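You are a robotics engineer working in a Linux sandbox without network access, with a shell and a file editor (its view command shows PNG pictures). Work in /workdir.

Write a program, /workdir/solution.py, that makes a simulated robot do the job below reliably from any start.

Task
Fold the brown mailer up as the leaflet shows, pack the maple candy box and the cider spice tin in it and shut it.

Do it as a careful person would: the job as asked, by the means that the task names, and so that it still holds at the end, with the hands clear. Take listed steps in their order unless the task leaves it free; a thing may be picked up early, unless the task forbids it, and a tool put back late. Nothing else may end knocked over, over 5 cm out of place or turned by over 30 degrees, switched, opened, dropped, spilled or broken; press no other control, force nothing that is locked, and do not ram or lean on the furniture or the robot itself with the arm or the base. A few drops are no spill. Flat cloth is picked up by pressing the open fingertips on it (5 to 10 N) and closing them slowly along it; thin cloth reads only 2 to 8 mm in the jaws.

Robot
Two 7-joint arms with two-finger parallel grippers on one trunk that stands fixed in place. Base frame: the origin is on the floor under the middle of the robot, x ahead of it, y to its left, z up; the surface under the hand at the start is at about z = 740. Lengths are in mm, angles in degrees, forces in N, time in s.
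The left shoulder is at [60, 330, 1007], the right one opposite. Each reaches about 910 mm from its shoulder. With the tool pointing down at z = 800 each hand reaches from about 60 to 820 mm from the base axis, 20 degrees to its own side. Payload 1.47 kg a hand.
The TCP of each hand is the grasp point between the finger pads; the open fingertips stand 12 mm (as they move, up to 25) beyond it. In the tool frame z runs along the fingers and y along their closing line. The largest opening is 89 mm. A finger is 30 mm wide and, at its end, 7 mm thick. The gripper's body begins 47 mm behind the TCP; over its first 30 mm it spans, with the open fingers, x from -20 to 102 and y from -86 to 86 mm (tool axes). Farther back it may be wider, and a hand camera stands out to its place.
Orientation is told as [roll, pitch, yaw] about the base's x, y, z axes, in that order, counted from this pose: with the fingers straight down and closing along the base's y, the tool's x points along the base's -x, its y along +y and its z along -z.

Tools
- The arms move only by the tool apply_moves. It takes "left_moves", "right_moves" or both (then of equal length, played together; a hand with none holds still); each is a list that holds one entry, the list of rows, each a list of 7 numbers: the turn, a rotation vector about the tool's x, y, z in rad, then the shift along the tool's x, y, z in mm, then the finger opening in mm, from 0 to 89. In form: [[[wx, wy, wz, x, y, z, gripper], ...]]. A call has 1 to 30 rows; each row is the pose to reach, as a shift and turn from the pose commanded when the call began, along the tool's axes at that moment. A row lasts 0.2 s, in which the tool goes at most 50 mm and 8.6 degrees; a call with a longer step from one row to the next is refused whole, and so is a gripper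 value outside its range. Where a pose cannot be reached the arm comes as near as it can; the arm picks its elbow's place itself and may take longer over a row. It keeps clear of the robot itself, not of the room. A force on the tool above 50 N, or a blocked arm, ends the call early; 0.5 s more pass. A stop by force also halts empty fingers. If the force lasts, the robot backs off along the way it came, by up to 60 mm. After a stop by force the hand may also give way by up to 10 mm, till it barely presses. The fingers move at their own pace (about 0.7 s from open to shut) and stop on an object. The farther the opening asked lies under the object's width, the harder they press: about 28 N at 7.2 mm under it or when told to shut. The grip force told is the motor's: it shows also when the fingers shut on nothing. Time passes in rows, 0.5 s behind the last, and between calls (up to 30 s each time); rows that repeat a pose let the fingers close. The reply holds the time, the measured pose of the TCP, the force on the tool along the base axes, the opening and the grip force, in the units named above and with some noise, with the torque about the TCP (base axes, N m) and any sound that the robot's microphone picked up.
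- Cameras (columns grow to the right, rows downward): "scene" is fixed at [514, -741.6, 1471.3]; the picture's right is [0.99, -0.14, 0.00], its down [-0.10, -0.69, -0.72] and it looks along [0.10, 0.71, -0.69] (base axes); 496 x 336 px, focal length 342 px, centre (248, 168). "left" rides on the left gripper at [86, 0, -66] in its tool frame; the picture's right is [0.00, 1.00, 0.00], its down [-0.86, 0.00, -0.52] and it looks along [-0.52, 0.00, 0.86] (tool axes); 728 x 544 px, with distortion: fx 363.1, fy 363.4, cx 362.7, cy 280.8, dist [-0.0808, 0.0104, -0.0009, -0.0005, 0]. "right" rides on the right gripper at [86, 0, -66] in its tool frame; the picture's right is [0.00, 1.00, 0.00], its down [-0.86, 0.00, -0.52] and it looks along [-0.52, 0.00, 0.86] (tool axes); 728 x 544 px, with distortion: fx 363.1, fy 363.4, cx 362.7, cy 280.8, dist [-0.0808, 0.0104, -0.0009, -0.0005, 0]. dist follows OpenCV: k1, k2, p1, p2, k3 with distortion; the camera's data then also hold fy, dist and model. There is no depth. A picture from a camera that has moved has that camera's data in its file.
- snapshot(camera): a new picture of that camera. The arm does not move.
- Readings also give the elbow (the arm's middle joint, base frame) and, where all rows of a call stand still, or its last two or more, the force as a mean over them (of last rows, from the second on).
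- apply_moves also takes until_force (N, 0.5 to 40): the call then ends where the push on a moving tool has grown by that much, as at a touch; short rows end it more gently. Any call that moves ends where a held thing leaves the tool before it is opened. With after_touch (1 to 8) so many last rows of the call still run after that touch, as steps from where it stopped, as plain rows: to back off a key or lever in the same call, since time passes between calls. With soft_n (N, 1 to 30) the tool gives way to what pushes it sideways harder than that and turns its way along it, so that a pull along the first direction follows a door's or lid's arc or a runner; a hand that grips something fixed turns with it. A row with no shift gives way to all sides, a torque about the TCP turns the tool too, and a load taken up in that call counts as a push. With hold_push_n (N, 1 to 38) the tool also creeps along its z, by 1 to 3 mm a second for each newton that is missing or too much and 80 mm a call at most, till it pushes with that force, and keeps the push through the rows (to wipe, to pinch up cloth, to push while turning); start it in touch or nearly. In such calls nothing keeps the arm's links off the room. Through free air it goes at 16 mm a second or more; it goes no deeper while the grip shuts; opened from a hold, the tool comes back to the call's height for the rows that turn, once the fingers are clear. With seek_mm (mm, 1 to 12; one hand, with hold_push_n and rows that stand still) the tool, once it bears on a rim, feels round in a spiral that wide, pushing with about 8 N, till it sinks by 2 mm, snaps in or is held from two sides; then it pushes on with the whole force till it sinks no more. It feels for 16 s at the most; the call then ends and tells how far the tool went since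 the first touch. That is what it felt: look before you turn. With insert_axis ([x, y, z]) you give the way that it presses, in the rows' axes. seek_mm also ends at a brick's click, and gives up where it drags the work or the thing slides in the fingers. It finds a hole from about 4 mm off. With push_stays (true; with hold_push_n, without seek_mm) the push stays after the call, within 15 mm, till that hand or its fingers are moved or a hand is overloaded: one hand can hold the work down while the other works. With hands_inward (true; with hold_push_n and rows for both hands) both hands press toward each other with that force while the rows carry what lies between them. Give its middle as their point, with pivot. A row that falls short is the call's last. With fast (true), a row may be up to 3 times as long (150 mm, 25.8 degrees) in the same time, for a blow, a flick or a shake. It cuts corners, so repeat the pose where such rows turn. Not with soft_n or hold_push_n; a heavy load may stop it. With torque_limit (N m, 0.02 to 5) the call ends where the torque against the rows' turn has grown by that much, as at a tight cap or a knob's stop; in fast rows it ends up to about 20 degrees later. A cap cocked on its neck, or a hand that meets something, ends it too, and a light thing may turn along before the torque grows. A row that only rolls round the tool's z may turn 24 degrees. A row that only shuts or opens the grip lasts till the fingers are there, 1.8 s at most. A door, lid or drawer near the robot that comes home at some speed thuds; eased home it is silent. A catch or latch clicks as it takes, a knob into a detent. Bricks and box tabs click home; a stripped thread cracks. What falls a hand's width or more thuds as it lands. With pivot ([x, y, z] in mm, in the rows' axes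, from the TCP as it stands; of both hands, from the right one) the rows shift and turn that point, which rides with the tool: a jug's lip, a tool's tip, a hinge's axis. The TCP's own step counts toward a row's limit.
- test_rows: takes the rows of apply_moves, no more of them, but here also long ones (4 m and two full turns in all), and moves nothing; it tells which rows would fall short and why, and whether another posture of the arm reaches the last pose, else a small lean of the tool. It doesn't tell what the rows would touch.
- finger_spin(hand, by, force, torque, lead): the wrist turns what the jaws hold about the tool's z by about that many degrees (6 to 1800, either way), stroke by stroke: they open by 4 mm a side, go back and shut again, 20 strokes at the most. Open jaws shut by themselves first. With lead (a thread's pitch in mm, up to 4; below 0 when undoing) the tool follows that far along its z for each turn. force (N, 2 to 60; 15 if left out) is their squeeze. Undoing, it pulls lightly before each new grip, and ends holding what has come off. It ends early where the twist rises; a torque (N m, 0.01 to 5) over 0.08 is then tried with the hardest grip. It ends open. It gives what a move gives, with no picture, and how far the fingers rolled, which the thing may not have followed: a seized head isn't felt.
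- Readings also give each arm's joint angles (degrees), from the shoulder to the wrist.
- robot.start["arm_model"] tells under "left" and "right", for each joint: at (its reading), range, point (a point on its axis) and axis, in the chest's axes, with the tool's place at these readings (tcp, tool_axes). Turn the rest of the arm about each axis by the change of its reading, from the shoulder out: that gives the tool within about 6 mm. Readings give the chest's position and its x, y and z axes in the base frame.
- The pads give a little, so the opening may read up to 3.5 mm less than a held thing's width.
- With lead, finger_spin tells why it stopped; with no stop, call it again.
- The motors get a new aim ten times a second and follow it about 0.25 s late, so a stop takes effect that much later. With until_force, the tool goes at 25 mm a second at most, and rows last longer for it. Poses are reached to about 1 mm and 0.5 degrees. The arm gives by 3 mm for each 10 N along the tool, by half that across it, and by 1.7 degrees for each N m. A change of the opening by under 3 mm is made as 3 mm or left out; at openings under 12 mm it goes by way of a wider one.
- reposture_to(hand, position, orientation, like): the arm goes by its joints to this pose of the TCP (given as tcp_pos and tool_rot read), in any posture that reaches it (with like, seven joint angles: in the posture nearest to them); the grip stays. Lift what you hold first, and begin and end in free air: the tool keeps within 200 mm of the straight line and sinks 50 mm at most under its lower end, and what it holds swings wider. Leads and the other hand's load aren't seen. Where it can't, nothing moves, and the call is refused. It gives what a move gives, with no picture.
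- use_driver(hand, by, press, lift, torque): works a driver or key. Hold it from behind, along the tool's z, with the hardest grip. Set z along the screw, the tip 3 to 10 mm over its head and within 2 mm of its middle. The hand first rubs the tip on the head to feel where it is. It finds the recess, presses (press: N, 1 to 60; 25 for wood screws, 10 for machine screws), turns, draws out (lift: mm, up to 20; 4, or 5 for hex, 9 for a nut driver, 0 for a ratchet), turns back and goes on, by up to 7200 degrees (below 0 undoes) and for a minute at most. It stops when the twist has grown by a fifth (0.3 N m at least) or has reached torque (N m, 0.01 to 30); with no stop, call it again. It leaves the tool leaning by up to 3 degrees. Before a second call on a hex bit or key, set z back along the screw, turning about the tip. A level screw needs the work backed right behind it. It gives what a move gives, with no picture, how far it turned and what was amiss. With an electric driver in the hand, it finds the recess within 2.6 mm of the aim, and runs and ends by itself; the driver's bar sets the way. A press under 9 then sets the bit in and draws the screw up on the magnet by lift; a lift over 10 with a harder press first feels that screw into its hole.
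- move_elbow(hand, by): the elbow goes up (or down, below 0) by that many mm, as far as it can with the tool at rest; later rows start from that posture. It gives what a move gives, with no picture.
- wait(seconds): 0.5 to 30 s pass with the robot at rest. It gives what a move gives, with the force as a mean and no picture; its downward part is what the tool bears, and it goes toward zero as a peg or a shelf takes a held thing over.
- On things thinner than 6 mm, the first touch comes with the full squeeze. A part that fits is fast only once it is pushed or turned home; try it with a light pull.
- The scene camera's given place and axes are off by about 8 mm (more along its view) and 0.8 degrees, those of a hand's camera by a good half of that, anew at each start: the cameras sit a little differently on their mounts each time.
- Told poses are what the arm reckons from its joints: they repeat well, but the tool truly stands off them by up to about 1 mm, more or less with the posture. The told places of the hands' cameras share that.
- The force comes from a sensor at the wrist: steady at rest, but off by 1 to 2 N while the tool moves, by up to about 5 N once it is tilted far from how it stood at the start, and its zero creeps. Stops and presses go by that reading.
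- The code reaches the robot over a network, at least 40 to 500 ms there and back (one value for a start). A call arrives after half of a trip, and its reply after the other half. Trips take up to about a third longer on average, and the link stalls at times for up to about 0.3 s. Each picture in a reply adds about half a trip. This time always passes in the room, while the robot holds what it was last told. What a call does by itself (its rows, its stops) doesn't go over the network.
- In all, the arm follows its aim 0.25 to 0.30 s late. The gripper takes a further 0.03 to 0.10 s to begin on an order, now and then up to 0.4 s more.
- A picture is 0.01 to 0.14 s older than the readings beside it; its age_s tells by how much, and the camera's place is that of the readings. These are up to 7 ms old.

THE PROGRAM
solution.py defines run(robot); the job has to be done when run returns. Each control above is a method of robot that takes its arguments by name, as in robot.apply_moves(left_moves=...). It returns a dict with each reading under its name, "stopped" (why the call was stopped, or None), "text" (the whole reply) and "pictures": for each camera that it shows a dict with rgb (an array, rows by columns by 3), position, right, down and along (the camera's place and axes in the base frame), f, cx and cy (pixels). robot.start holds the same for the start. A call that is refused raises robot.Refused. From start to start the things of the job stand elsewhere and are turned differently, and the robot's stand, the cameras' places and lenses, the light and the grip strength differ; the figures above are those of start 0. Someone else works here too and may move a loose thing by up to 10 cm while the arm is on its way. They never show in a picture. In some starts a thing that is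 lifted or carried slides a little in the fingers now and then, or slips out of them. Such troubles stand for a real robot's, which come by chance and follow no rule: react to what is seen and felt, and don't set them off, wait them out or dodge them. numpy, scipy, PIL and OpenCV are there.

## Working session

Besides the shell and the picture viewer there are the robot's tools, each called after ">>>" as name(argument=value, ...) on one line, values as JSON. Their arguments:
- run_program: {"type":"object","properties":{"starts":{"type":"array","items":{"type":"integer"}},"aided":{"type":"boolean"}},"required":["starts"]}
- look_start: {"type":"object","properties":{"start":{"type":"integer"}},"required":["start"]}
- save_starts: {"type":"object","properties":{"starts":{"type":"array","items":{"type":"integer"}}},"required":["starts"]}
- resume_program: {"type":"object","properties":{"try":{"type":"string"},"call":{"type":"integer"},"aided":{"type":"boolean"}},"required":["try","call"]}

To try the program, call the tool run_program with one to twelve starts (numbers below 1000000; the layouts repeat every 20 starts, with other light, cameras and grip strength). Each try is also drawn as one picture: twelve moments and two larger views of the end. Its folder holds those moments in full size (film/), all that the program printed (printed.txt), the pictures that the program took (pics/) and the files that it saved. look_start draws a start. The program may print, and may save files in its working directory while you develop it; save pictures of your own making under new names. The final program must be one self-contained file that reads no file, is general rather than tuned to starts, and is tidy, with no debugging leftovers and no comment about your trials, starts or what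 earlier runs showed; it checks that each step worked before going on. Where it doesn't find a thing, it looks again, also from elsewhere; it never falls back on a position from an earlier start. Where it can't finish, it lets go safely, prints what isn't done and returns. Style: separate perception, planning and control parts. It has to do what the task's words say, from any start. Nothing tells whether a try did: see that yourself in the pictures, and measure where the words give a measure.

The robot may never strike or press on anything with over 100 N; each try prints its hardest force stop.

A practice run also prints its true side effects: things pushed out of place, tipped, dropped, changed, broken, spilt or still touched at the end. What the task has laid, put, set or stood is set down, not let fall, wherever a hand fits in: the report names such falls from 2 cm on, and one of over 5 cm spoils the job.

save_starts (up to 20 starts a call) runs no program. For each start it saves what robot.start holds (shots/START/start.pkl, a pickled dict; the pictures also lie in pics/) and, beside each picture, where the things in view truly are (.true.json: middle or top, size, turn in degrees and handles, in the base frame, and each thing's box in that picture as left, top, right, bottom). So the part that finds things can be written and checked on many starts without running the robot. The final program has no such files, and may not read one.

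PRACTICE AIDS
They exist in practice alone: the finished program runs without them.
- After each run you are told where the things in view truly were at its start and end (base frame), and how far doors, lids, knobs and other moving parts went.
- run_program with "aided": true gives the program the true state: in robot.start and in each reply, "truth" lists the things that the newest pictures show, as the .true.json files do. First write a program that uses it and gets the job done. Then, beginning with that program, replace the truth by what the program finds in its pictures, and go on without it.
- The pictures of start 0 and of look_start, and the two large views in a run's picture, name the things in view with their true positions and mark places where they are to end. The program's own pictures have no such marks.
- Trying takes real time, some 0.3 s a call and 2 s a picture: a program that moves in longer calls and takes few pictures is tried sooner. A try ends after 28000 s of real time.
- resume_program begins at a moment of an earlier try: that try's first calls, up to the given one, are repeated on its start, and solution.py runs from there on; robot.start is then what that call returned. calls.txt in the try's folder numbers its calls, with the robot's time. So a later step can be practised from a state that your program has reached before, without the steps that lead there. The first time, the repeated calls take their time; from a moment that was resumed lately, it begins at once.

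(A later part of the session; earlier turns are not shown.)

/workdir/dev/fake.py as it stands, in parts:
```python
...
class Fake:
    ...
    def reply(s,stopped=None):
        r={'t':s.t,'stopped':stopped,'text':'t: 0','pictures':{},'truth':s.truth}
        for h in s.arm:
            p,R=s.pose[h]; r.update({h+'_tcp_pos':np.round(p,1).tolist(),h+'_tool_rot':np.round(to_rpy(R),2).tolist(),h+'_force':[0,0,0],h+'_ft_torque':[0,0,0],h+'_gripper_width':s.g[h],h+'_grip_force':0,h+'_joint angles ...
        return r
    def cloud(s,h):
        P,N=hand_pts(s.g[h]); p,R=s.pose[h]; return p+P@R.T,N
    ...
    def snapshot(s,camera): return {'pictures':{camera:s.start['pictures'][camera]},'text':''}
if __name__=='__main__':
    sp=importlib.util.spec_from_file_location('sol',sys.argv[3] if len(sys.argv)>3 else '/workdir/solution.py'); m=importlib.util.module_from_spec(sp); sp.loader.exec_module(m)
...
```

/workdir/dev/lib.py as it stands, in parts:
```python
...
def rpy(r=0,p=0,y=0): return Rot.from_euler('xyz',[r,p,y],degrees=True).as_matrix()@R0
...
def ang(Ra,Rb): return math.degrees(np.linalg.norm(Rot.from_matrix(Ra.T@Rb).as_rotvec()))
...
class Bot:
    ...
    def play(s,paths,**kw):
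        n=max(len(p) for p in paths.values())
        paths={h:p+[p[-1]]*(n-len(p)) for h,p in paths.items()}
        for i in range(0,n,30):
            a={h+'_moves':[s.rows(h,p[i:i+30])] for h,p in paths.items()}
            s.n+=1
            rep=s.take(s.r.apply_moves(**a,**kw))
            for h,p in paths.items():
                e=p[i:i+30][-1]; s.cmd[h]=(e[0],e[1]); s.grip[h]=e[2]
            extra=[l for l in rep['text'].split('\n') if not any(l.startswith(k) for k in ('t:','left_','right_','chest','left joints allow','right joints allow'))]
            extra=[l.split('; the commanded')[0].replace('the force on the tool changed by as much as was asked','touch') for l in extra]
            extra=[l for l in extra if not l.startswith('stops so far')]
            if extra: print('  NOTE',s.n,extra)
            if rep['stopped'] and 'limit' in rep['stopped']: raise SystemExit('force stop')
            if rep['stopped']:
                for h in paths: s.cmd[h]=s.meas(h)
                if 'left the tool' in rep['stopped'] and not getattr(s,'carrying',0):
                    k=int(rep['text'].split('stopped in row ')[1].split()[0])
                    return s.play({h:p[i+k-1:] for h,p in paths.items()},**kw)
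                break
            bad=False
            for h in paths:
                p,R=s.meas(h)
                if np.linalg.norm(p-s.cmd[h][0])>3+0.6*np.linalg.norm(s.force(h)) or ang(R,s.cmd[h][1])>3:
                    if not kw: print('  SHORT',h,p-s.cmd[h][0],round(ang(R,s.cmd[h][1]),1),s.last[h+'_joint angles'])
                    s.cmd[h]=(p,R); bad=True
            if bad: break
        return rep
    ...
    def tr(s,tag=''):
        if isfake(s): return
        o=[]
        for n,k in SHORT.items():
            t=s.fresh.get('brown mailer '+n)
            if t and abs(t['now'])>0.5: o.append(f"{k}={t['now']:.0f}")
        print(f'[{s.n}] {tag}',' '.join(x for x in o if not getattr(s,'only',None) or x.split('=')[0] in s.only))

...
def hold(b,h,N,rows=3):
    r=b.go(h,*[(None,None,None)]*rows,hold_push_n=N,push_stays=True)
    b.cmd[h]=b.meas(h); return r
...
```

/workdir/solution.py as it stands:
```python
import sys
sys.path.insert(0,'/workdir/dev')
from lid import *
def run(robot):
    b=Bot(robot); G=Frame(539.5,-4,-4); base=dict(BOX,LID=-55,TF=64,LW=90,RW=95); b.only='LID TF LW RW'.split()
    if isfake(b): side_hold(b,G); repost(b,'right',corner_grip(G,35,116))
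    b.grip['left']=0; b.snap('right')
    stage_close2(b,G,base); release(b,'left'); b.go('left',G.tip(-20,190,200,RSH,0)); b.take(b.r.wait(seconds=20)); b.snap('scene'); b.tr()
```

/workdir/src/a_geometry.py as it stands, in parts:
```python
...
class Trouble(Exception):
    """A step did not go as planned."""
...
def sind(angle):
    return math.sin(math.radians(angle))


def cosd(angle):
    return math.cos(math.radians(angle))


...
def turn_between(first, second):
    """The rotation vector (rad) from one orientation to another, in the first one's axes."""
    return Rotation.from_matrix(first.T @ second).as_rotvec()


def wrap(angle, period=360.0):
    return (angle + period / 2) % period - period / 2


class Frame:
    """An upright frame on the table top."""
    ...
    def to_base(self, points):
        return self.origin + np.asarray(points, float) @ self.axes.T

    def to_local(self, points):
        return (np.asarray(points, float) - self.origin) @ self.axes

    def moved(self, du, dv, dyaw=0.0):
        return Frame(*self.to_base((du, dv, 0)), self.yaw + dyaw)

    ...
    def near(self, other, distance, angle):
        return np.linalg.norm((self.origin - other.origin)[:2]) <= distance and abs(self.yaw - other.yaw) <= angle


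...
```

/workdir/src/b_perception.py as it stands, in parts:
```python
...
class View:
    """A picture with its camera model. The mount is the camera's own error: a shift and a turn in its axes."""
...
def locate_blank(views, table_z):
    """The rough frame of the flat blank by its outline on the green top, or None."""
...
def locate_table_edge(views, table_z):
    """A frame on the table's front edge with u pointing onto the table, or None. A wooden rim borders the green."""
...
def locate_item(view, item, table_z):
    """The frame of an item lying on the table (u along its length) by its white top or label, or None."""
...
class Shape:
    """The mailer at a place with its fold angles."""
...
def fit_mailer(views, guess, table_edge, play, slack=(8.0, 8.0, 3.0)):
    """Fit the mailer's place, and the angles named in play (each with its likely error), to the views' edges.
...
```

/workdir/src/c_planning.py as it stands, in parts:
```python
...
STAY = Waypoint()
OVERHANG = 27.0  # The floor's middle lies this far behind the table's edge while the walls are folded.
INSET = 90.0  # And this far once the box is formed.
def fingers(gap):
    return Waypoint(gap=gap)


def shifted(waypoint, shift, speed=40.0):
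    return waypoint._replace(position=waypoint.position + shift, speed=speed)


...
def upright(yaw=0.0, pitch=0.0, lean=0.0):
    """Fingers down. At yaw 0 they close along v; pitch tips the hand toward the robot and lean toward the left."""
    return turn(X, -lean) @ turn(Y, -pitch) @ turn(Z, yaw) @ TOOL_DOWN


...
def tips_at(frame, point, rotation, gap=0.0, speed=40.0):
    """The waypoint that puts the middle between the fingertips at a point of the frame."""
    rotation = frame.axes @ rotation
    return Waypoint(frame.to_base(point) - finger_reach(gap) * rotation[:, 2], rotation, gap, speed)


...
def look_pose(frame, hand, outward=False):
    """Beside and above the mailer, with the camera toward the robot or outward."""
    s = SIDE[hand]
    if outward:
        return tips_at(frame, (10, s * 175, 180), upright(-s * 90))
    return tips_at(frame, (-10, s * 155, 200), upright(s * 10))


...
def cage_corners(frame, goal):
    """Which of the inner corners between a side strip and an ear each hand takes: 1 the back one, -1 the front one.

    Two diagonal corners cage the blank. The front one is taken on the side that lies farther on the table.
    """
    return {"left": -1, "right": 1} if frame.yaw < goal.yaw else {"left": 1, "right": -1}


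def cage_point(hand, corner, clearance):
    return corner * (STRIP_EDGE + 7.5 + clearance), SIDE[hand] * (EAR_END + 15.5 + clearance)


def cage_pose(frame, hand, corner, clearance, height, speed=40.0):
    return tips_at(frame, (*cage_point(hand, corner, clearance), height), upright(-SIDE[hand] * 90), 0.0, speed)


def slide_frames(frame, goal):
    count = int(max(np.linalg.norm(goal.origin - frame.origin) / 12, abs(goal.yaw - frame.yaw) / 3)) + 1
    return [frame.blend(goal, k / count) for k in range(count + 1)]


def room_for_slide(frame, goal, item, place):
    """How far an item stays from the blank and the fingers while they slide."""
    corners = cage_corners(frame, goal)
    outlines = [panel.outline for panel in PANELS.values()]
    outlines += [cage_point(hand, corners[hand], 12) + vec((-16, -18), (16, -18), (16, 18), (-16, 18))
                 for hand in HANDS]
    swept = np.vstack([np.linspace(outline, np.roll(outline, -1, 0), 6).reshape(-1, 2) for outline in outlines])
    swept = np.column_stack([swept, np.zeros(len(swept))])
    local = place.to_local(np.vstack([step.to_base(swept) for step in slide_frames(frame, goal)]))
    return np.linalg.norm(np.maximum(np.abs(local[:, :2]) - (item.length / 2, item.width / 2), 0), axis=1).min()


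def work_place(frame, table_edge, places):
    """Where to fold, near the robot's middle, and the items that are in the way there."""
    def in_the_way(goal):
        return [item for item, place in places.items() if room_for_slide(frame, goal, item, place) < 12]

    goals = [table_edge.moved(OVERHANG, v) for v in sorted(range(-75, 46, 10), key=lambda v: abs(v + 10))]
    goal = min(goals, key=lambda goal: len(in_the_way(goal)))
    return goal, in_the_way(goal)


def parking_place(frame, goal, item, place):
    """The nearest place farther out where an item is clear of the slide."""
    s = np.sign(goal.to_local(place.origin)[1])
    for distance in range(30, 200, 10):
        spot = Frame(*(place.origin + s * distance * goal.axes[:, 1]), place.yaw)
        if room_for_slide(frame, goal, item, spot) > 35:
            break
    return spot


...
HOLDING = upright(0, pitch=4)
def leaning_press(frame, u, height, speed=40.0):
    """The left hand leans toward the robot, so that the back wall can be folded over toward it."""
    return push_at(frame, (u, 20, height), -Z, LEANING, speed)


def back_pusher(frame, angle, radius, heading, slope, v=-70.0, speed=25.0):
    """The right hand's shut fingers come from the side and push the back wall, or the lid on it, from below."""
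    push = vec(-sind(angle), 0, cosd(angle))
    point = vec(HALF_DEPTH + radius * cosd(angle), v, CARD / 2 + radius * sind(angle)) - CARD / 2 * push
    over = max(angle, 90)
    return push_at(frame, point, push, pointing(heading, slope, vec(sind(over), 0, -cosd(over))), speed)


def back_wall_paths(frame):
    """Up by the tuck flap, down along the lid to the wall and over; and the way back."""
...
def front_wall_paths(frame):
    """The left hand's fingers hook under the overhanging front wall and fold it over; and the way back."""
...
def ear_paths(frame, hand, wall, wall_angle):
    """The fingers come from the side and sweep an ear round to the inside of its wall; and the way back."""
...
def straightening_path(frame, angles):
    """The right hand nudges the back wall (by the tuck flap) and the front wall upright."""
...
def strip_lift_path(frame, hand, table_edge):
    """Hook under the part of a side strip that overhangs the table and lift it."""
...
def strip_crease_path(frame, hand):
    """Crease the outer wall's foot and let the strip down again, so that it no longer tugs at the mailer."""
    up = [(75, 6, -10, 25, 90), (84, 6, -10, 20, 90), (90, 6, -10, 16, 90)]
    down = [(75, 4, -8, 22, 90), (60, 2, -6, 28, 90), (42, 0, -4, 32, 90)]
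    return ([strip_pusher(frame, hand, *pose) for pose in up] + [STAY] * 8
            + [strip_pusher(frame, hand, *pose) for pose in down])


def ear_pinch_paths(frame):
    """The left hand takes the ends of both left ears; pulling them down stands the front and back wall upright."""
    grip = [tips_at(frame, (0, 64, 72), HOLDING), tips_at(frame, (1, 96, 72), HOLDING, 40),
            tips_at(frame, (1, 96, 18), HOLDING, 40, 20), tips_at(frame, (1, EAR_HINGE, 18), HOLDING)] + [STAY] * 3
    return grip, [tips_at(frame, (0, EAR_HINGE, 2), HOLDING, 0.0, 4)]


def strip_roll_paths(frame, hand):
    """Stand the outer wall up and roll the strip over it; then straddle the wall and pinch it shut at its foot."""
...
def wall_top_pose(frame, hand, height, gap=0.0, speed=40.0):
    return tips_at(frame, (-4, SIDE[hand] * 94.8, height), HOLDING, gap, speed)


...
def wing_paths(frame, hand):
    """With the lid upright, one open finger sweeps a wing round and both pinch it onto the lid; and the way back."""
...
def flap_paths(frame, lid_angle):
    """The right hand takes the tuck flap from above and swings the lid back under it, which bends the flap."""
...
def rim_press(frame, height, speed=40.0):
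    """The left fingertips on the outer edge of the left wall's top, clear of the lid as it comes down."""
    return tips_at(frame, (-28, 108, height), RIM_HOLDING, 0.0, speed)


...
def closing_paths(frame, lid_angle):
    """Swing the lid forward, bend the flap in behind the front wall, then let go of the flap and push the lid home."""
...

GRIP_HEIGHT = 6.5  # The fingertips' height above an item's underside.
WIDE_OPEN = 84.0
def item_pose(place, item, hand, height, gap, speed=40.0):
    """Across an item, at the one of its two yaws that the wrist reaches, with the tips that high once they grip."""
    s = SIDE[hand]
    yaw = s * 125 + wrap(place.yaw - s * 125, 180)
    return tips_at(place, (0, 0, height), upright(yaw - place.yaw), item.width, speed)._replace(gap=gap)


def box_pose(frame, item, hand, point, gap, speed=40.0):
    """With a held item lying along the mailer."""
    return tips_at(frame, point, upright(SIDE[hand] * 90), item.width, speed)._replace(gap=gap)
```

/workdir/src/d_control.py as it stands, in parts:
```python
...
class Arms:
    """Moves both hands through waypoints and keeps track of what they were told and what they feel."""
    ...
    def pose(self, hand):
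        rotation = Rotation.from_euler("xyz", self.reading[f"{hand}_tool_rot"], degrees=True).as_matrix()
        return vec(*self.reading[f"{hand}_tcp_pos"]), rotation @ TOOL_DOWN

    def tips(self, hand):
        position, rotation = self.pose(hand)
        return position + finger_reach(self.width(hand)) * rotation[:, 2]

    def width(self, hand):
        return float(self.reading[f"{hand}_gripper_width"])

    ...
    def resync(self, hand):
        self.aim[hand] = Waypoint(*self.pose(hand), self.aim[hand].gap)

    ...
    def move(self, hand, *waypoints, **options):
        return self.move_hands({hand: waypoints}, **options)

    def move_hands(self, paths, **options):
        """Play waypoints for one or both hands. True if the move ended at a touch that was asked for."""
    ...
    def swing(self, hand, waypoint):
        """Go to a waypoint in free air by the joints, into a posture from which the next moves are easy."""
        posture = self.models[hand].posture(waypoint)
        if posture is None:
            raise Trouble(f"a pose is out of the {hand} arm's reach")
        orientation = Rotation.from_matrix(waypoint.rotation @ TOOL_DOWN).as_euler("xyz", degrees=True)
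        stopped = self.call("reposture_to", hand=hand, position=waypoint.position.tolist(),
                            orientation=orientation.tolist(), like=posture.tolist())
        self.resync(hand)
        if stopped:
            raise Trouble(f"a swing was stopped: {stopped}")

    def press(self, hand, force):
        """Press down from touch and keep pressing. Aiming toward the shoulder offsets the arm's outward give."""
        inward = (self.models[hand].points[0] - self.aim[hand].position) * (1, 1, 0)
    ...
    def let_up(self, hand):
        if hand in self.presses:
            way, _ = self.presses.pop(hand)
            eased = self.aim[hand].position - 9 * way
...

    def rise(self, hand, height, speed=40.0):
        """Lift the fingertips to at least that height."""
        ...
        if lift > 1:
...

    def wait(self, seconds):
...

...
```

```bash
cd /workdir; cat >> src/b_perception.py <<'E'


class Tracker:
    """What is known about the work, kept up to date from the hand cameras."""

    def __init__(self, camera):
        self.camera = camera
        self.mounts = {hand: np.zeros(6) for hand in HANDS}
        self.table_z = NOMINAL_TABLE_Z
        self.frame = self.edge = None
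        self.angles, self.support, self.places = {}, {}, {}

    def views(self, hands=HANDS):
        return [View(hand, self.camera(hand), self.mounts[hand]) for hand in hands]

    def find_blank(self, views):
        self.frame = locate_blank(views, self.table_z)
        self.edge = locate_table_edge(views, self.table_z) or self.edge
        return self.frame is not None and self.edge is not None

    def calibrate(self, views):
        frame, mounts, quality = calibrate(views, self.frame, self.edge)
        if quality < 0.75:
            return False
        self.frame, self.mounts = frame, mounts
        self.edge = locate_table_edge(views, self.table_z) or self.edge
        return True

    def set_table_height(self, z):
        self.table_z = self.frame.origin[2] = self.edge.origin[2] = z

    def find_item(self, item, views):
        """Take the item's place from the nearest view that shows it."""
        found = [(np.linalg.norm(view.position - place.origin), k, place) for k, view in enumerate(views)
                 for place in [locate_item(view, item, self.table_z)] if place]
        if found:
            self.places[item] = min(found)[2]
        return bool(found)

    def follow(self, views, play, slack=(8.0, 8.0, 3.0)):
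        """Update the mailer's place and the angles in play. False if it is not about where it was."""
        fit = fit_mailer(views, Shape(self.frame, self.angles), self.edge, play, slack)
        if fit.quality < 0.5:
            return False
        self.frame, self.angles, self.support = fit.shape.frame, fit.shape.angles, fit.support
        return True

    def overhang(self):
        """How far the floor's middle lies behind the table's edge."""
        return self.edge.to_local(self.frame.origin)[0]
E
cat > src/e_job.py <<'E'


# ======================================================================================================================
# The job
# ======================================================================================================================

TRIES = 3
HOLD_FORCE = 25.0
SAFE_HEIGHT = 130.0


class Job:
    """The steps. Each one can begin with the hands clear, checks its own result and raises Trouble if that is amiss."""

    def __init__(self, robot):
        self.arms = Arms(robot)
        self.seen = Tracker(self.arms.picture)
        self.held_at = self.goal = None
        self.loose = set()

    @property
    def frame(self):
        return self.seen.frame

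    def steps(self):
        return [("find the mailer, the candy box and the tin", self.survey),
                ("slide the blank to the table's edge", self.slide_blank),
                ("fold up the back wall", self.fold_back_wall),
                ("fold up the front wall", self.fold_front_wall),
                ("fold in the left ears", lambda: self.fold_ears("left")),
                ("fold in the right ears", lambda: self.fold_ears("right")),
                ("lock the right wall", self.lock_right_wall),
                ("lock the left wall", self.lock_left_wall),
                ("draw the box onto the table", self.draw_box_in),
                ("bend the lid's left wing", lambda: self.bend_wing("left")),
                ("bend the lid's right wing", lambda: self.bend_wing("right")),
                ("bend the tuck flap", self.bend_flap),
                (f"pack the {CANDY.name}", lambda: self.pack(CANDY, CARD)),
                (f"pack the {TIN.name}", lambda: self.pack(TIN, CARD + CANDY.height)),
                ("shut the lid", self.shut_lid)]

    def attempt(self, what, step):
        for again in range(TRIES):
            try:
                if again:
                    self.recover()
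                step()
                return True
            except Trouble as trouble:
                print(f"Trying to {what}: {trouble}.")
        return False

    def recover(self):
        self.let_go()
        if self.goal:
            for hand in HANDS:
                self.stand_back(hand)
            self.look(play=15.0)

    def let_go(self):
        """Free both hands and lift them, each as far as it can go."""
        for hand in sorted(HANDS, key=lambda hand: hand in self.arms.presses):
            try:
                self.arms.let_up(hand)
                if 1.5 < self.arms.width(hand) < 70 and self.arms.aim[hand].gap < self.arms.width(hand) - 2:
                    self.arms.move(hand, fingers(self.arms.width(hand) + 12), STAY)
                self.arms.rise(hand, self.seen.table_z + SAFE_HEIGHT, 15)
            except Trouble as trouble:
                print(f"Freeing the {hand} hand: {trouble}.")
        self.arms.carrying = self.held_at = None

    # ---- Shared moves and checks -----------------------------------------------------------------------------------

    def stand_back(self, hand, outward=False):
        """Take a hand up and aside, to where its camera sees the mailer."""
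        self.arms.let_up(hand)
        self.arms.rise(hand, self.seen.table_z + SAFE_HEIGHT)
        self.arms.swing(hand, look_pose(self.frame, hand, outward))

    def look(self, play=3.0, **_):
        """Measure the mailer and its loose panels, if need be from elsewhere."""
        plays = {name: 12.0 if name in _ else play for name in self.loose}
        if self.seen.follow(self.seen.views(), plays):
            return
        for outward in (False, True):
            for hand in set(HANDS) - set(self.arms.presses):
                self.stand_back(hand, outward)
            if self.seen.follow(self.seen.views(), dict.fromkeys(self.loose, 12.0), (20.0, 20.0, 8.0)):
                return
        raise Trouble("the mailer is not where it was")

    def expect(self, angles, least):
        """Check that panels which were just folded stand at their least angle or more."""
        self.seen.angles.update(angles)
        self.loose.update(angles)
        self.look(**angles)
        for name in angles:
            if self.seen.angles[name] < least:
                raise Trouble(f"the {name} stands at only {self.seen.angles[name]:.0f} degrees")

    def hold_floor(self, hand, u, v):
        """Pin the mailer by its floor, and measure it once it is pinned."""
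        if hand in self.arms.presses and self.held_at == (u, v):
            return
        for each in (OTHER[hand], hand):
            self.stand_back(each)
        self.arms.move(hand, *[tips_at(self.frame, (u, v, w), HOLDING, 0.0, speed)
                               for w, speed in ((SAFE_HEIGHT, 40), (8, 40), (2, 3))])
        self.arms.press(hand, HOLD_FORCE)
        self.held_at = (u, v)
        self.look()

    def crease(self, hand, fold, seconds, back):
        self.arms.move(hand, *fold)
        self.arms.wait(seconds)
        self.arms.move(hand, *back)

    # ---- Finding and placing the blank -----------------------------------------------------------------------------

    def survey(self):
        table = Frame(0, 0, self.seen.table_z, 0)
        for x, y, height in ((500, 170, 240), (450, 200, 330), (580, 260, 260)):
            for hand, s in SIDE.items():
                self.arms.swing(hand, tips_at(table, (x, s * y, height), upright(s * 10)))
                self.arms.move(hand, fingers(0))
            views = self.seen.views()
            if self.seen.find_blank(views):
                break
        else:
            raise Trouble("the blank or the table's edge is not to be seen")
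        corners = cage_corners(self.frame, self.seen.edge)
        for hand in HANDS:
            self.arms.swing(hand, cage_pose(self.frame, hand, corners[hand], 12, 190))
        views += self.seen.views()
        if not self.seen.calibrate(views):
            raise Trouble("the views of the blank do not agree")
        for item in (CANDY, TIN):
            if not self.seen.find_item(item, views):
                self.search_item(item)
        self.goal, in_the_way = work_place(self.frame, self.seen.edge, self.seen.places)
        for item in in_the_way:
            self.set_aside(item)

    def slide_blank(self):
        for _ in range(6):
            miss = self.goal.to_local(self.frame.origin)
            if abs(miss[0]) < 4 and abs(miss[1]) < 15 and abs(self.frame.yaw - self.goal.yaw) < 1.5:
                return
            corners = cage_corners(self.frame, self.goal)
            heights = self.land_beside(corners)
            if heights:
                frames = slide_frames(self.frame, self.goal)
                self.arms.move_hands({
                    hand: [cage_pose(frames[0], hand, corner, 12, heights[hand])]
                    + [cage_pose(frame, hand, corner, 0, heights[hand], 20) for frame in frames]
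                    + [cage_pose(self.goal, hand, corner, 6, w) for w in (heights[hand], 150)]
                    for hand, corner in corners.items()})
                self.seen.frame = self.goal.moved(0, 0)
            self.follow_blank()
        raise Trouble("the blank does not come to lie at the edge")

    def follow_blank(self):
        """Measure the flat blank from above; look for it afresh if it has been moved."""
        self.arms.move_hands({hand: [shifted(self.arms.aim[hand],
                                             max(0, self.seen.table_z + 150 - self.arms.tips(hand)[2]) * Z)]
                              for hand in HANDS})
        views = self.seen.views()
        if not self.seen.follow(views, {}):
            last = self.frame
            if not (self.seen.find_blank(views) and self.seen.follow(views, {})):
                self.seen.frame = last
                self.survey()

    def land_beside(self, corners):
        """Set the fingertips on the table in the blank's corners. Their heights, or None if the blank has moved."""
        start = self.frame
        for hand in HANDS:
            self.arms.swing(hand, cage_pose(start, hand, corners[hand], 12, 150))
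        self.arms.move_hands({hand: [cage_pose(start, hand, corners[hand], 12, 12)] for hand in HANDS})
        if not (self.seen.follow(self.seen.views(), {}) and self.frame.near(start, 5, 2)):
            return None
        heights = {}
        for hand in HANDS:
            if self.arms.move(hand, cage_pose(start, hand, corners[hand], 12, -6, 5), until_force=4):
                heights[hand] = self.arms.tips(hand)[2] - 1.5 - self.seen.table_z
        if not heights or max(heights.values()) - min(heights.values()) > 2.2:
            return None
        return {hand: heights.get(hand, min(heights.values()) + 0.7) for hand in HANDS}

    # ---- Walls -----------------------------------------------------------------------------------------------------

    def fold_back_wall(self):
        """Pressing the overhanging front wall tips the blank's far end up, so that a finger gets under it."""
        if self.seen.angles.get("back", 0) < 10:
            self.slide_blank()
        frame, arms = self.frame, self.arms
        beside = back_pusher(frame, 15, 190, 90, 25, -170, 40)
        arms.swing("right", shifted(beside, vec(-60, -30, 150)))
        arms.swing("left", leaning_press(frame, -100, 130))
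        arms.move_hands({"left": [leaning_press(frame, -100, 8)], "right": [shifted(beside, 60 * Z), beside]})
        dip = (100 - self.seen.overhang()) * sind(14) / cosd(14)
        arms.move("left", leaning_press(frame, -100, 3, 5), leaning_press(frame, -98, 3 - dip, 3))
        arms.move("right", back_pusher(frame, 15, 190, 90, 25, -66, 30))
        arms.move("left", *[leaning_press(frame, *pose) for pose in
                            ((-100, 5, 5), (-100, 30), (-16, 30), (-16, 6, 10), (-16, 2, 3))])
        arms.press("left", HOLD_FORCE)
        self.held_at = None
        fold, back = back_wall_paths(frame)
        self.crease("right", fold, 10, back)
        self.stand_back("right")
        self.seen.angles["lid"] = -8.0
        self.loose.add("lid")
        self.expect({"back": 76.0}, 62)

    def fold_front_wall(self):
        self.hold_floor("right", 20, -45)
        fold, back = front_wall_paths(self.frame)
        self.arms.swing("left", shifted(fold[0], vec(0, 60, 40)))
        self.crease("left", fold, 10, back)
        self.stand_back("left")
        self.expect({"front": 78.0}, 66)

    def fold_ears(self, hand):
        self.hold_floor(OTHER[hand], *((20, -45) if hand == "left" else (2, 48)))
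        walls = [wall for wall in ("back", "front") if self.seen.angles.get(f"{hand} {wall} ear", 0) < 82]
        for wall in walls:
            fold, back = ear_paths(self.frame, hand, wall, self.seen.angles[wall])
            if wall == walls[0]:
                self.arms.swing(hand, shifted(fold[0], vec(0, SIDE[hand] * 20, 120)))
            self.crease(hand, fold, 7, back)
        self.stand_back(hand)
        self.expect({f"{hand} {wall} ear": 90.0 for wall in walls}, 82)

    def lift_strip(self, hand):
        path = strip_lift_path(self.frame, hand, self.seen.edge)
        self.arms.swing(hand, path[0])
        self.arms.move(hand, *path)

    def lock_right_wall(self):
        """The front and back wall have to be held upright for this, by the ears on the other side."""
        self.hold_floor("left", 2, 48)
        path = straightening_path(self.frame, self.seen.angles)
        self.arms.swing("right", path[0])
        self.arms.move("right", *path)
        self.stand_back("right")
        self.seen.angles.update(back=76.0, front=78.0)
        self.look(play=6.0)
        self.lift_strip("right")
        self.arms.move("right", *strip_crease_path(self.frame, "right"))

        self.arms.let_up("left")
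        self.held_at = None
        grip, pull = ear_pinch_paths(self.frame)
        self.arms.move("left", *grip)
        if not 1.5 < self.arms.width("left") < 12:
            raise Trouble("the left ears are not between the fingers")
        self.arms.move("left", *pull)
        self.arms.press("left", HOLD_FORCE)
        self.seen.angles.update(back=90.0, front=90.0)
        self.roll_strip("right")

    def lock_left_wall(self):
        self.hold_floor("right", 0, -48)
        self.lift_strip("left")
        self.roll_strip("left")

    def roll_strip(self, hand):
        """Roll a side strip over the ears and press its top till the tabs click into the floor's slots."""
        clicks = self.arms.clicks
        for path in strip_roll_paths(self.frame, hand):
            self.arms.move(hand, *path)
        self.arms.move(hand, fingers(26), STAY)
        self.arms.resync(hand)
        self.arms.move(hand, wall_top_pose(self.frame, hand, 75, 26), fingers(0), STAY,
                       wall_top_pose(self.frame, hand, 62, speed=3))
        self.arms.press(hand, 22)
        self.arms.let_up(hand)
        if self.arms.clicks < clicks + 2:
            raise Trouble("the tabs did not click home")
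        self.seen.angles.update({name: 90.0 for name in (
            "front", "back", f"{hand} front ear", f"{hand} back ear", f"{hand} outer", f"{hand} top", f"{hand} inner")})
        self.loose -= {"front", "back", f"{hand} front ear", f"{hand} back ear"}
        self.let_go()
        for each in HANDS:
            self.stand_back(each)
        self.look(play=5.0)

    # ---- Lid -------------------------------------------------------------------------------------------------------

    def draw_box_in(self):
        goal = self.seen.edge.moved(INSET, self.seen.edge.to_local(self.frame.origin)[1])
        for hand in HANDS:
            self.stand_back(hand)
        self.arms.move("left", wall_top_pose(self.frame, "left", 100, 30),
                       wall_top_pose(self.frame, "left", 30, 30, 20), fingers(0), STAY, STAY, STAY)
        if not 5 < self.arms.width("left") < 15:
            raise Trouble("the left wall is not between the fingers")
        self.arms.move("left", wall_top_pose(goal, "left", 30.5, speed=12), STAY, fingers(30), STAY,
                       wall_top_pose(goal, "left", 110, 30))
        self.seen.frame = goal
        for hand in HANDS:
            self.stand_back(hand)
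        self.look()
        if not self.frame.near(goal, 20, 8):
            raise Trouble("the box did not follow the hand")

    def bend_wing(self, hand):
        self.hold_floor(OTHER[hand], -4, -20 if hand == "left" else 35)
        fold, back = wing_paths(self.frame, hand)
        self.arms.swing(hand, fold[0])
        self.crease(hand, fold + [STAY] * 2, 8, back)
        self.stand_back(hand)
        self.expect({f"{hand} wing": 92.0}, 84)

    def bend_flap(self):
        self.hold_floor("left", -4, 35)
        take, fold, back = flap_paths(self.frame, self.seen.angles["lid"])
        self.arms.swing("right", take[0])
        self.arms.move("right", *take)
        if not 1.2 < self.arms.width("right") < 8:
            raise Trouble("the tuck flap is not between the fingers")
        self.crease("right", fold, 6, back)
        self.arms.move("right", tips_at(self.frame, (60, -190, 230), upright(90)))
        self.stand_back("right")
        self.seen.angles["lid"] = -55.0
        self.expect({"flap": 64.0}, 45)

    def shut_lid(self):
        for hand in HANDS:
            self.stand_back(hand)
        self.look()
        self.arms.swing("left", shifted(rim_press(self.frame, 170), vec(15, 45, 0)))
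        self.arms.move("left", rim_press(self.frame, 100), rim_press(self.frame, 67, 15), rim_press(self.frame, 61, 3))
        self.arms.press("left", 22)
        self.held_at = None
        self.look()
        forward, tuck, home = closing_paths(self.frame, self.seen.angles["lid"])
        self.arms.swing("right", forward[0])
        for path in (forward, tuck, home):
            self.arms.move("right", *path)
        self.arms.wait(5)
        self.arms.move("right", shifted(self.arms.aim["right"], 40 * Z, 4))
        for hand in ("right", "left"):
            self.stand_back(hand)
        self.seen.angles.update({"flap": 90.0, "left wing": 90.0, "right wing": 90.0})
        self.loose = set()
        self.expect({"lid": 90.0}, 85)

    # ---- Items -----------------------------------------------------------------------------------------------------

    def search_item(self, item):
        """Look for an item from several places over the table."""
        for du, dv in ((110, 300), (200, 420), (40, 420), (230, 150)):
            for hand, s in SIDE.items():
                self.arms.swing(hand, tips_at(self.seen.edge, (du, s * dv, 280), upright(s * 90)))
                if self.seen.find_item(item, self.seen.views([hand])):
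                    return
        raise Trouble(f"the {item.name} is not to be seen")

    def pick(self, item):
        """Grip an item across its width. It is looked at on the way down, since it may be moved meanwhile."""
        for _ in range(4):
            place = self.seen.places[item]
            hand = "left" if self.frame.to_local(place.origin)[1] > 0 else "right"
            self.arms.rise(hand, self.seen.table_z + SAFE_HEIGHT)
            self.arms.swing(hand, item_pose(place, item, hand, 150, WIDE_OPEN))
            for height in (150, 70, 28):
                self.arms.move(hand, item_pose(place, item, hand, height, WIDE_OPEN))
                if not self.seen.find_item(item, self.seen.views([hand])):
                    if height == 150:
                        self.search_item(item)
                    break
                place = self.seen.places[item]
            else:
                self.arms.move(hand, item_pose(place, item, hand, 28, WIDE_OPEN))
                if not self.arms.move(hand, item_pose(place, item, hand, GRIP_HEIGHT, WIDE_OPEN, 8), until_force=8):
                    self.arms.move(hand, fingers(item.width - 8), STAY, STAY, STAY)
                    if -4.5 < self.arms.width(hand) - item.width < 3:
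                        self.arms.carrying = hand
                        return hand
                    self.arms.move(hand, fingers(WIDE_OPEN), STAY)
        raise Trouble(f"the {item.name} did not come between the fingers")

    def release(self, hand, item):
        self.arms.carrying = None
        self.arms.move(hand, fingers(item.width + 6), STAY, STAY)
        self.arms.rise(hand, self.seen.table_z + 140, 20)

    def set_aside(self, item):
        hand = self.pick(item)
        place, grip = self.seen.places[item], item.width - 8
        spot = parking_place(self.frame, self.goal, item, place)
        self.arms.move(hand, item_pose(place, item, hand, 18, grip, 8), item_pose(spot, item, hand, 18, grip, 20),
                       item_pose(spot, item, hand, GRIP_HEIGHT + 1, grip, 4))
        self.release(hand, item)
        self.seen.places[item] = spot

    def pack(self, item, level):
        """Lay an item in the box, on what lies that high in it."""
        for hand in HANDS:
            self.stand_back(hand)
        self.look()
        hand = self.pick(item)
        s, grip = SIDE[hand], item.width - 8

        def at(point, speed):
            return box_pose(self.frame, item, hand, point, grip, speed)

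        self.arms.move(hand, item_pose(self.seen.places[item], item, hand, 90, grip, 15),
                       at((-10, s * 190, 90), 25), at((-10, 0, 90), 25), at((2, 0, 80), 15), at((2, 0, 40), 15))
        self.arms.move(hand, at((2, 0, max(18.0, level + GRIP_HEIGHT + 0.5)), 4), until_force=6)
        self.release(hand, item)
        self.stand_back(hand)


def run(robot):
    job = Job(robot)
    steps = job.steps()
    for number, (what, step) in enumerate(steps):
        if not job.attempt(what, step):
            job.let_go()
            print("Not done: " + "; ".join(what for what, _ in steps[number:]) + ".")
            return
    print("The mailer is folded, packed and shut.")
E
python3 - <<'E'
import re
s=open('/workdir/src/d_control.py').read()
s=s.replace('''        posture = self.models[hand].posture(waypoint)
        if posture is None:''','''        aim = self.aim[hand]
        if (np.linalg.norm(waypoint.position - aim.position) < 50
                and np.linalg.norm(turn_between(aim.rotation, waypoint.rotation)) < 0.2):
            self.move(hand, waypoint)
            return
        posture = self.models[hand].posture(waypoint)
        if posture is None:''')
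s=s.replace('''            raise Trouble(f"a swing was stopped: {stopped}")
''','''            raise Trouble(f"a swing was stopped: {stopped}")
        if abs(waypoint.gap - aim.gap) > 1:
            self.move(hand, fingers(waypoint.gap))
''')
open('/workdir/src/d_control.py','w').write(s)
s=open('/workdir/src/e_job.py').read()
s=s.replace('''                self.arms.move(hand, fingers(0))
            views = self.seen.views()''','''            views = self.seen.views()''')
open('/workdir/src/e_job.py','w').write(s)
s=open('/workdir/src/c_planning.py').read()
s=s.replace("GRIP_HEIGHT = 6.5","GRIP_HEIGHT = 5.0")
open('/workdir/src/c_planning.py','w').write(s)
E
cat > dev/build.py <<'E'
"""build.py final | dev [statefile] [stop_after_step] [crutch]"""
import sys,glob
src=''.join(open(f).read() for f in sorted(glob.glob('/workdir/src/[a-e]_*.py')))
open('/workdir/dev/sol.py','w').write(src)
if sys.argv[1]=='dev':
    kw=dict(a.split('=') for a in sys.argv[2:])
    src+='\n\nDEV=%r\n'%kw+open('/workdir/dev/hooks.py').read()
if sys.argv[1]!='sol': open('/workdir/solution.py','w').write(src)
E
python3 dev/build.py sol; python3 -c "
import sys; sys.path.insert(0,'dev'); import sol; print('ok')"; head -c 1500 runs/032_start0/calls.txt; tail -5 runs/032_start0/calls.txt
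```

```text
ok
1 2.3 s reposture_to
2 4.8 s reposture_to
3 6.4 s apply_moves
4 7.9 s apply_moves
5 9.4 s apply_moves
6 13.0 s apply_moves
7 14.6 s apply_moves
8 17.0 s reposture_to
9 19.1 s reposture_to
10 20.9 s apply_moves
11 22.9 s apply_moves
12 23.0 s snapshot
13 24.4 s apply_moves
14 27.7 s apply_moves
15 30.9 s apply_moves
16 32.3 s apply_moves
17 36.1 s apply_moves
18 39.1 s apply_moves
19 40.1 s apply_moves
20 50.7 s wait
21 53.9 s apply_moves
22 56.1 s apply_moves
23 57.5 s apply_moves
24 60.6 s reposture_to
25 61.9 s apply_moves
26 63.5 s apply_moves
27 64.9 s apply_moves
28 66.2 s apply_moves
29 69.0 s apply_moves
30 69.8 s apply_moves
31 80.4 s wait
32 81.8 s apply_moves
33 84.0 s apply_moves
34 87.3 s reposture_to
35 89.4 s apply_moves
36 91.8 s apply_moves
37 92.6 s apply_moves
38 99.2 s wait
39 101.6 s apply_moves
40 102.8 s apply_moves
41 105.0 s apply_moves
42 107.5 s apply_moves
43 108.5 s apply_moves
44 115.0 s wait
45 117.3 s apply_moves
46 118.9 s apply_moves
47 121.9 s apply_moves
48 124.9 s reposture_to
49 126.3 s apply_moves
50 127.9 s apply_moves
51 129.3 s apply_moves
52 133.4 s reposture_to
53 135.4 s apply_moves
54 137.9 s apply_moves
55 138.7 s apply_moves
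56 145.3 s wait
57 147.5 s apply_moves
58 148.7 s apply_moves
59 150.2 s apply_moves
60 152.8 s apply_moves
61 153.6 s apply_moves
62 160.2 s wait
63 162.4 s apply_moves
64 162.5 s snapshot
65 162.7 s snapshot
66 164.3 s apply_moves
67 165.2 s apply_moves
68 166.7 s apply_moves
69 168.6 s apply_moves
70 170.0227 476.2 s snapshot
228 477.9 s apply_moves
229 479.3 s apply_moves
230 499.9 s wait
231 499.9 s snapshot
```

```bash
cd /workdir; cat > dev/dry.py <<'E'
"""dry.py start [verbose]: run the job on a kinematic fake"""
import sys,subprocess
sys.path.insert(0,'/workdir/dev')
subprocess.run(['python3','/workdir/dev/build.py','sol'])
import sol as S, numpy as np, fake, json
from lib import rpy,ang
from scipy.spatial import cKDTree
EDGE={i:(390 if i in(2,3,7,8,11,12,13,19) else 440) for i in range(20)}
class Yes(float):
    def __lt__(s,o): return True
    def __gt__(s,o): return True
    def __sub__(s,o): return s
def mailer_dist(P,shape):
    best=(999,'')
    for k,(n,p) in enumerate(S.PANELS.items()):
        Q=(P-shape.shifts[k])@shape.rotations[k]; e=np.roll(p.outline,-1,0)-p.outline
        nn=np.stack([e[:,1],-e[:,0]],1); nn/=np.linalg.norm(nn,axis=1)[:,None]
        d=np.hypot(np.maximum(0,(Q[:,:2]@nn.T-(p.outline*nn).sum(1)).max(1)),Q[:,2]-1.5)-1.5
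        best=min(best,(d.min(),n))
    return best
class F2(fake.Fake):
    job=None; step=''
    def note(s,key,val,txt):
        k=(s.step,key)
        if k not in s.notes or val<s.notes[k][0]: s.notes[k]=(val,f'#{s.n} {txt}')
    def audit(s,hs,swing=False):
        C={h:s.cloud(h) for h in s.arm}
        for h in hs:
            a=s.arm[h]; q=s.q[h]; mg=np.minimum(q-a.lim[:,0],a.lim[:,1]-q); P,N=C[h]
            if mg.min()<8 and not swing: s.note('joint',mg.min(),f'{h} J{mg.argmin()+1}')
            k=(P[:,0]>s.edge)&np.array([not n.startswith(('pad','bar')) for n in N])
            if k.any() and P[k,2].min()<750: s.note('table',P[k,2].min()-740,f'{h} {N[k][P[k,2].argmin()]}')
            k=P[:,2]<760
            if k.any() and P[k,0].min()<200: s.note('plate',P[k,0].min()-170,f'{h} {N[k][P[k,0].argmin()]}')
            for it,pl in s.job.seen.places.items():
                if 'pack' in s.step or 'shut' in s.step or 'find' in s.step: continue
                d=np.linalg.norm(np.maximum(np.abs(pl.to_local(P)-(0,0,8))-(it.length/2,it.width/2,8),0),axis=1)
                if d.min()<10: s.note('item',d.min(),f'{h} {N[d.argmin()]} {it.name}')
            if s.job.frame is not None and (swing or s.free):
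                d,n=mailer_dist(P[::3],S.Shape(s.job.frame,s.job.seen.angles))
                if d<20: s.note('swing' if swing else 'free',d,f'{h} {n}')
        dd,j=cKDTree(C['left'][0]).query(C['right'][0],distance_upper_bound=40); k=dd.argmin()
        if dd[k]<18: s.note('hands',dd[k],('swing ' if swing else '')+C['left'][1][j[k]]+'/'+C['right'][1][k])
    def apply_moves(s,left_moves=None,right_moves=None,until_force=None,**kw):
        mv={h:m[0] for h,m in (('left',left_moves),('right',right_moves)) if m}; p0=dict(s.pose); s.n+=1; stopped=None
        for i in range(len(next(iter(mv.values())))):
            for h,m in mv.items():
                r=np.array(m[i]); p,R=p0[h]; p=p+R@r[3:6]; R=R@S.Rotation.from_rotvec(r[:3]).as_matrix()
                assert np.linalg.norm(p-s.pose[h][0])<=50.01 and ang(R,s.pose[h][1])<=8.6 and 0<=r[6]<=89,(s.n,i,r)
                if until_force and p[2]-24<741.5 and p[0]>s.edge-12 and 'slide' in s.step: p[2]=765.3; stopped='as was asked'
                s.pose[h]=(p,R); s.g[h]=r[6]; q,ep,er=s.arm[h].ik(p,R,s.q[h],margin=1); s.q[h]=q
                if ep+er>1: s.note('MISS',-(ep+er),h)
            s.audit(mv); s.t+=.2
            if stopped: break
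        s.t+=.75; r=s.reply(stopped); r['left_force']=r['right_force']=[0,0,25] if 'hold_push_n' in kw else [0,0,0]
        return r
    def reposture_to(s,hand,position,orientation,like=None):
        a=s.arm[hand]; p=np.array(position); R=rpy(*orientation); q0=s.q[hand]; q=a.ik(p,R,like,it=100)[0]; s.n+=1
        for f in np.linspace(0,1,12)[1:]:
            s.q[hand]=q0+f*(q-q0); s.pose[hand]=a.fk(s.q[hand])[:2]; s.audit([hand],True)
        s.pose[hand]=(p,R); s.t+=1+np.abs(q-q0).max()/60
        if s.verbose: print('   swing',s.n,hand,q.round().astype(int).tolist())
        return s.reply()
def dry(i,verbose=False):
    R=F2(i,EDGE[i],verbose); R.notes={}; R.free=False; T={t['name']:t for t in R.truth}
    fr=lambda t,dy=0:S.Frame(*t['centre'][:2],740,t['yaw']+dy)
    class Tr(S.Tracker):
        def views(s,hands=S.HANDS): R.n+=len(hands); R.pics=getattr(R,'pics',0)+len(hands); return []
        def find_blank(s,v): s.frame=fr(T['brown mailer'],90); s.frame=S.Frame(*s.frame.origin,S.wrap(s.frame.yaw)); s.edge=S.Frame(EDGE[i],0,740,0); return True
        def calibrate(s,v): return True
        def find_item(s,it,v): s.places.setdefault(it,fr(T[it.name])); return True
        def follow(s,*a,**k): return True
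    class Ar(S.Arms):
        def width(s,h): return Yes(super().width(h))
        def press(s,h,f): super().press(h,f); s.clicks+=2
    class J(S.Job):
        def stand_back(s,*a,**k): super().stand_back(*a,**k)
    J.__init__
    S_T,S_A=S.Tracker,S.Arms; S.Tracker,S.Arms=Tr,Ar; job=J(R); S.Tracker,S.Arms=S_T,S_A; R.job=job
    for what,step in job.steps():
        R.step=what
        try: step()
        except S.Trouble as t: print(' TROUBLE',what,t); break
        if verbose: print(what,R.n,round(R.t))
    print(f'start {i} goal {job.goal.origin[:2].round()} t={R.t:.0f} calls={R.n} pics={R.pics}')
    for (st,k),(v,t) in R.notes.items(): print(f'   {st[:26]}: {k} {v:.0f} {t}')
if __name__=='__main__':
    for i in sys.argv[1].split(','): dry(int(i),len(sys.argv)>2)
E
time python3 dev/dry.py 0 v
```

```text
   swing 1 left [20, -1, 0, 113, 0, 69, -150]
   swing 3 right [20, -2, 0, 113, 0, 69, -150]
   swing 7 left [29, 14, 0, 102, 0, 64, 119]
   swing 8 right [2, 29, 4, 80, -2, 71, 96]
   swing 11 right [-8, 13, 2, 109, -1, 57, -144]
find the mailer, the candy box and the tin 24 35
   swing 26 right [2, 31, 4, 84, -2, 65, 97]
slide the blank to the table's edge 36 52
   swing 37 right [-12, 38, 0, 86, 63, 85, -35]
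   swing 38 left [58, -7, 0, 146, -65, 37, -159]
   swing 47 right [24, -8, -2, 126, 0, 62, -148]
fold up the back wall 49 96
   swing 52 left [27, -5, -1, 123, 0, 62, -144]
   swing 58 left [58, -32, -5, 166, -60, 37, -171]
   swing 62 left [27, -5, -1, 123, 0, 62, -144]
fold up the front wall 64 128
   swing 65 left [-10, 21, 1, 114, 64, 77, -44]
   swing 71 left [27, -5, -1, 123, 0, 62, -144]
fold in the left ears 73 162
   swing 76 right [24, -8, -2, 126, 0, 62, -148]
   swing 82 right [-14, 22, 2, 113, 62, 79, -45]
   swing 88 right [24, -8, -2, 126, 0, 62, -148]
fold in the right ears 90 206
   swing 91 right [17, -5, 1, 114, 0, 71, -162]
   swing 95 right [24, -8, -2, 126, 0, 62, -148]
   swing 98 right [-3, -10, -7, 151, 55, 51, -129]
   swing 115 left [27, -5, -1, 123, 0, 62, -144]
   swing 116 right [24, -8, -2, 126, 0, 62, -148]
lock the right wall 118 267
   swing 125 left [2, -11, -6, 153, 58, 48, -127]
   swing 137 left [27, -5, -1, 123, 0, 62, -144]
   swing 138 right [24, -8, -2, 126, 0, 62, -148]
lock the left wall 140 308
   swing 146 left [21, 6, 1, 111, 0, 64, -147]
   swing 148 right [18, 4, 1, 113, 0, 63, -151]
draw the box onto the table 150 320
   swing 157 left [-8, 37, 1, 93, 69, 82, -130]
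   swing 161 left [21, 6, 1, 111, 0, 64, -147]
bend the lid's left wing 164 348
   swing 167 right [18, 4, 1, 113, 0, 63, -151]
   swing 173 right [-12, 38, 1, 92, 67, 85, -130]
   swing 177 right [18, 4, 1, 113, 0, 63, -151]
bend the lid's right wing 180 379
   swing 181 right [18, 16, 1, 85, -1, 77, 109]
   swing 186 right [18, 4, 1, 113, 0, 63, -151]
bend the tuck flap 188 408
   swing 191 left [21, 6, 1, 111, 0, 64, -147]
   swing 195 left [5, 11, 1, 113, 0, 56, -29]
   swing 210 left [21, 6, 1, 111, 0, 64, -147]
pack the maple candy box 211 440
   swing 216 right [-12, 14, 3, 109, -1, 57, -148]
   swing 231 right [18, 4, 1, 113, 0, 63, -151]
pack the cider spice tin 232 466
   swing 237 left [23, -3, -1, 131, 7, 38, 106]
   swing 242 right [21, 26, 1, 74, -1, 79, 112]
   swing 249 right [18, 4, 1, 113, 0, 63, -151]
   swing 253 left [21, 6, 1, 111, 0, 64, -147]
shut the lid 255 517
start 0 goal [467. -15.] t=517 calls=255 pics=59
   lock the right wall: table 10 #99 right knuckle1
   lock the left wall: table 10 #126 left knuckle-1
   lock the left wall: hands 17 #127 body/body
   bend the lid's right wing: swing 18 #173 right right wing
   pack the maple candy box: hands 16 #209 cam/knuckle1
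   pack the cider spice tin: hands 16 #230 knuckle-1/cam
real	0m8.127s
user	0m8.285s
sys	0m0.032s
```

```bash
cd /workdir; python3 - <<'E'
s=open('/workdir/src/c_planning.py').read()
old=s[s.index('def room_for_slide'):s.index('def parking_place')]
new='''def room_for_slide(frame, goal, item, place):
    """How far an item stays from the blank and the fingers, leaving out what only moves away from it."""
    corners = cage_corners(frame, goal)
    tips = [cage_point(hand, corners[hand], 12) + vec((-14, -17), (14, -17), (14, 17), (-14, 17)) for hand in HANDS]
    room = np.inf
    for outlines in ([panel.outline for panel in PANELS.values()], tips):
        points = np.vstack([np.linspace(outline, np.roll(outline, -1, 0), 8).reshape(-1, 2) for outline in outlines])
        points = np.column_stack([points, np.zeros(len(points))])
        local = np.array([place.to_local(step.to_base(points)) for step in slide_frames(frame, goal)])
        gaps = np.linalg.norm(np.maximum(np.abs(local[..., :2]) - (item.length / 2, item.width / 2), 0), axis=2).min(1)
        if outlines is tips or gaps.min() < max(gaps[0] - 2, 2):
            room = min(room, gaps.min())
    return room


def work_place(frame, table_edge, places):
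    """Where to fold, near the robot's middle, and the items that are in the way there."""
    def in_the_way(goal):
        return [item for item, place in places.items() if room_for_slide(frame, goal, item, place) < 10]

    goals = [table_edge.moved(OVERHANG, v) for v in sorted(range(-70, 51, 10), key=lambda v: abs(v + 10))]
    goal = min(goals, key=lambda goal: len(in_the_way(goal)))
    return goal, in_the_way(goal)


'''
s=s.replace(old,new); open('/workdir/src/c_planning.py','w').write(s)
s=open('/workdir/dev/dry.py').read()
s=s.replace("        def stand_back(s,*a,**k): super().stand_back(*a,**k)","        def set_aside(s,it): print('   ASIDE',it.name); super().set_aside(it)")
open('/workdir/dev/dry.py','w').write(s)
E
(python3 dev/dry.py 0,1,2,3,4,5,6,7,8,9 > /tmp/d1 & sleep 2; python3 dev/dry.py 10,11,12,13,14,15,16,17,18,19 > /tmp/d2; wait); cat /tmp/d1 /tmp/d2 | grep -v -e "table 10 " -e "table 9 " -e "hands 1[5-8]" -e "swing 1[5-9]"
```

```text
start 0 goal [467. -10.] t=493 calls=240 pics=56
start 1 goal [467. -10.] t=497 calls=241 pics=56
start 2 goal [417. -10.] t=492 calls=240 pics=56
   fold up the front wall: plate 27 #44 left body
   bend the lid's right wing: swing 20 #158 right right wing
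   ASIDE cider spice tin
start 3 goal [417. -10.] t=514 calls=255 pics=59
   fold up the front wall: plate 27 #59 left body
   bend the lid's right wing: swing 20 #173 right right wing
start 4 goal [467. -10.] t=500 calls=241 pics=56
start 5 goal [467. -10.] t=492 calls=240 pics=56
   ASIDE cider spice tin
start 6 goal [467. -10.] t=517 calls=256 pics=59
   ASIDE maple candy box
start 7 goal [417. -10.] t=515 calls=255 pics=59
   fold up the front wall: plate 27 #59 left body
   bend the lid's right wing: swing 20 #173 right right wing
start 8 goal [417. -10.] t=494 calls=240 pics=56
   fold up the front wall: plate 27 #44 left body
   bend the lid's right wing: swing 20 #158 right right wing
start 9 goal [467. -10.] t=491 calls=240 pics=56
start 10 goal [467. -10.] t=498 calls=241 pics=56
start 11 goal [417.  30.] t=491 calls=240 pics=56
   fold up the front wall: plate 27 #44 left body
start 12 goal [417. -10.] t=491 calls=240 pics=56
   fold up the front wall: plate 27 #44 left body
   bend the lid's right wing: swing 20 #158 right right wing
start 13 goal [417. -20.] t=491 calls=240 pics=56
   fold up the front wall: plate 27 #44 left body
   bend the lid's right wing: swing 20 #158 right right wing
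start 14 goal [467. -10.] t=497 calls=240 pics=56
start 15 goal [467. -50.] t=494 calls=240 pics=56
   ASIDE cider spice tin
start 16 goal [467. -10.] t=520 calls=255 pics=59
start 17 goal [467. -10.] t=500 calls=241 pics=56
start 18 goal [467. -10.] t=501 calls=241 pics=56
start 19 goal [417. -10.] t=495 calls=240 pics=56
   fold up the front wall: plate 27 #44 left body
   bend the lid's right wing: swing 20 #158 right right wing
```

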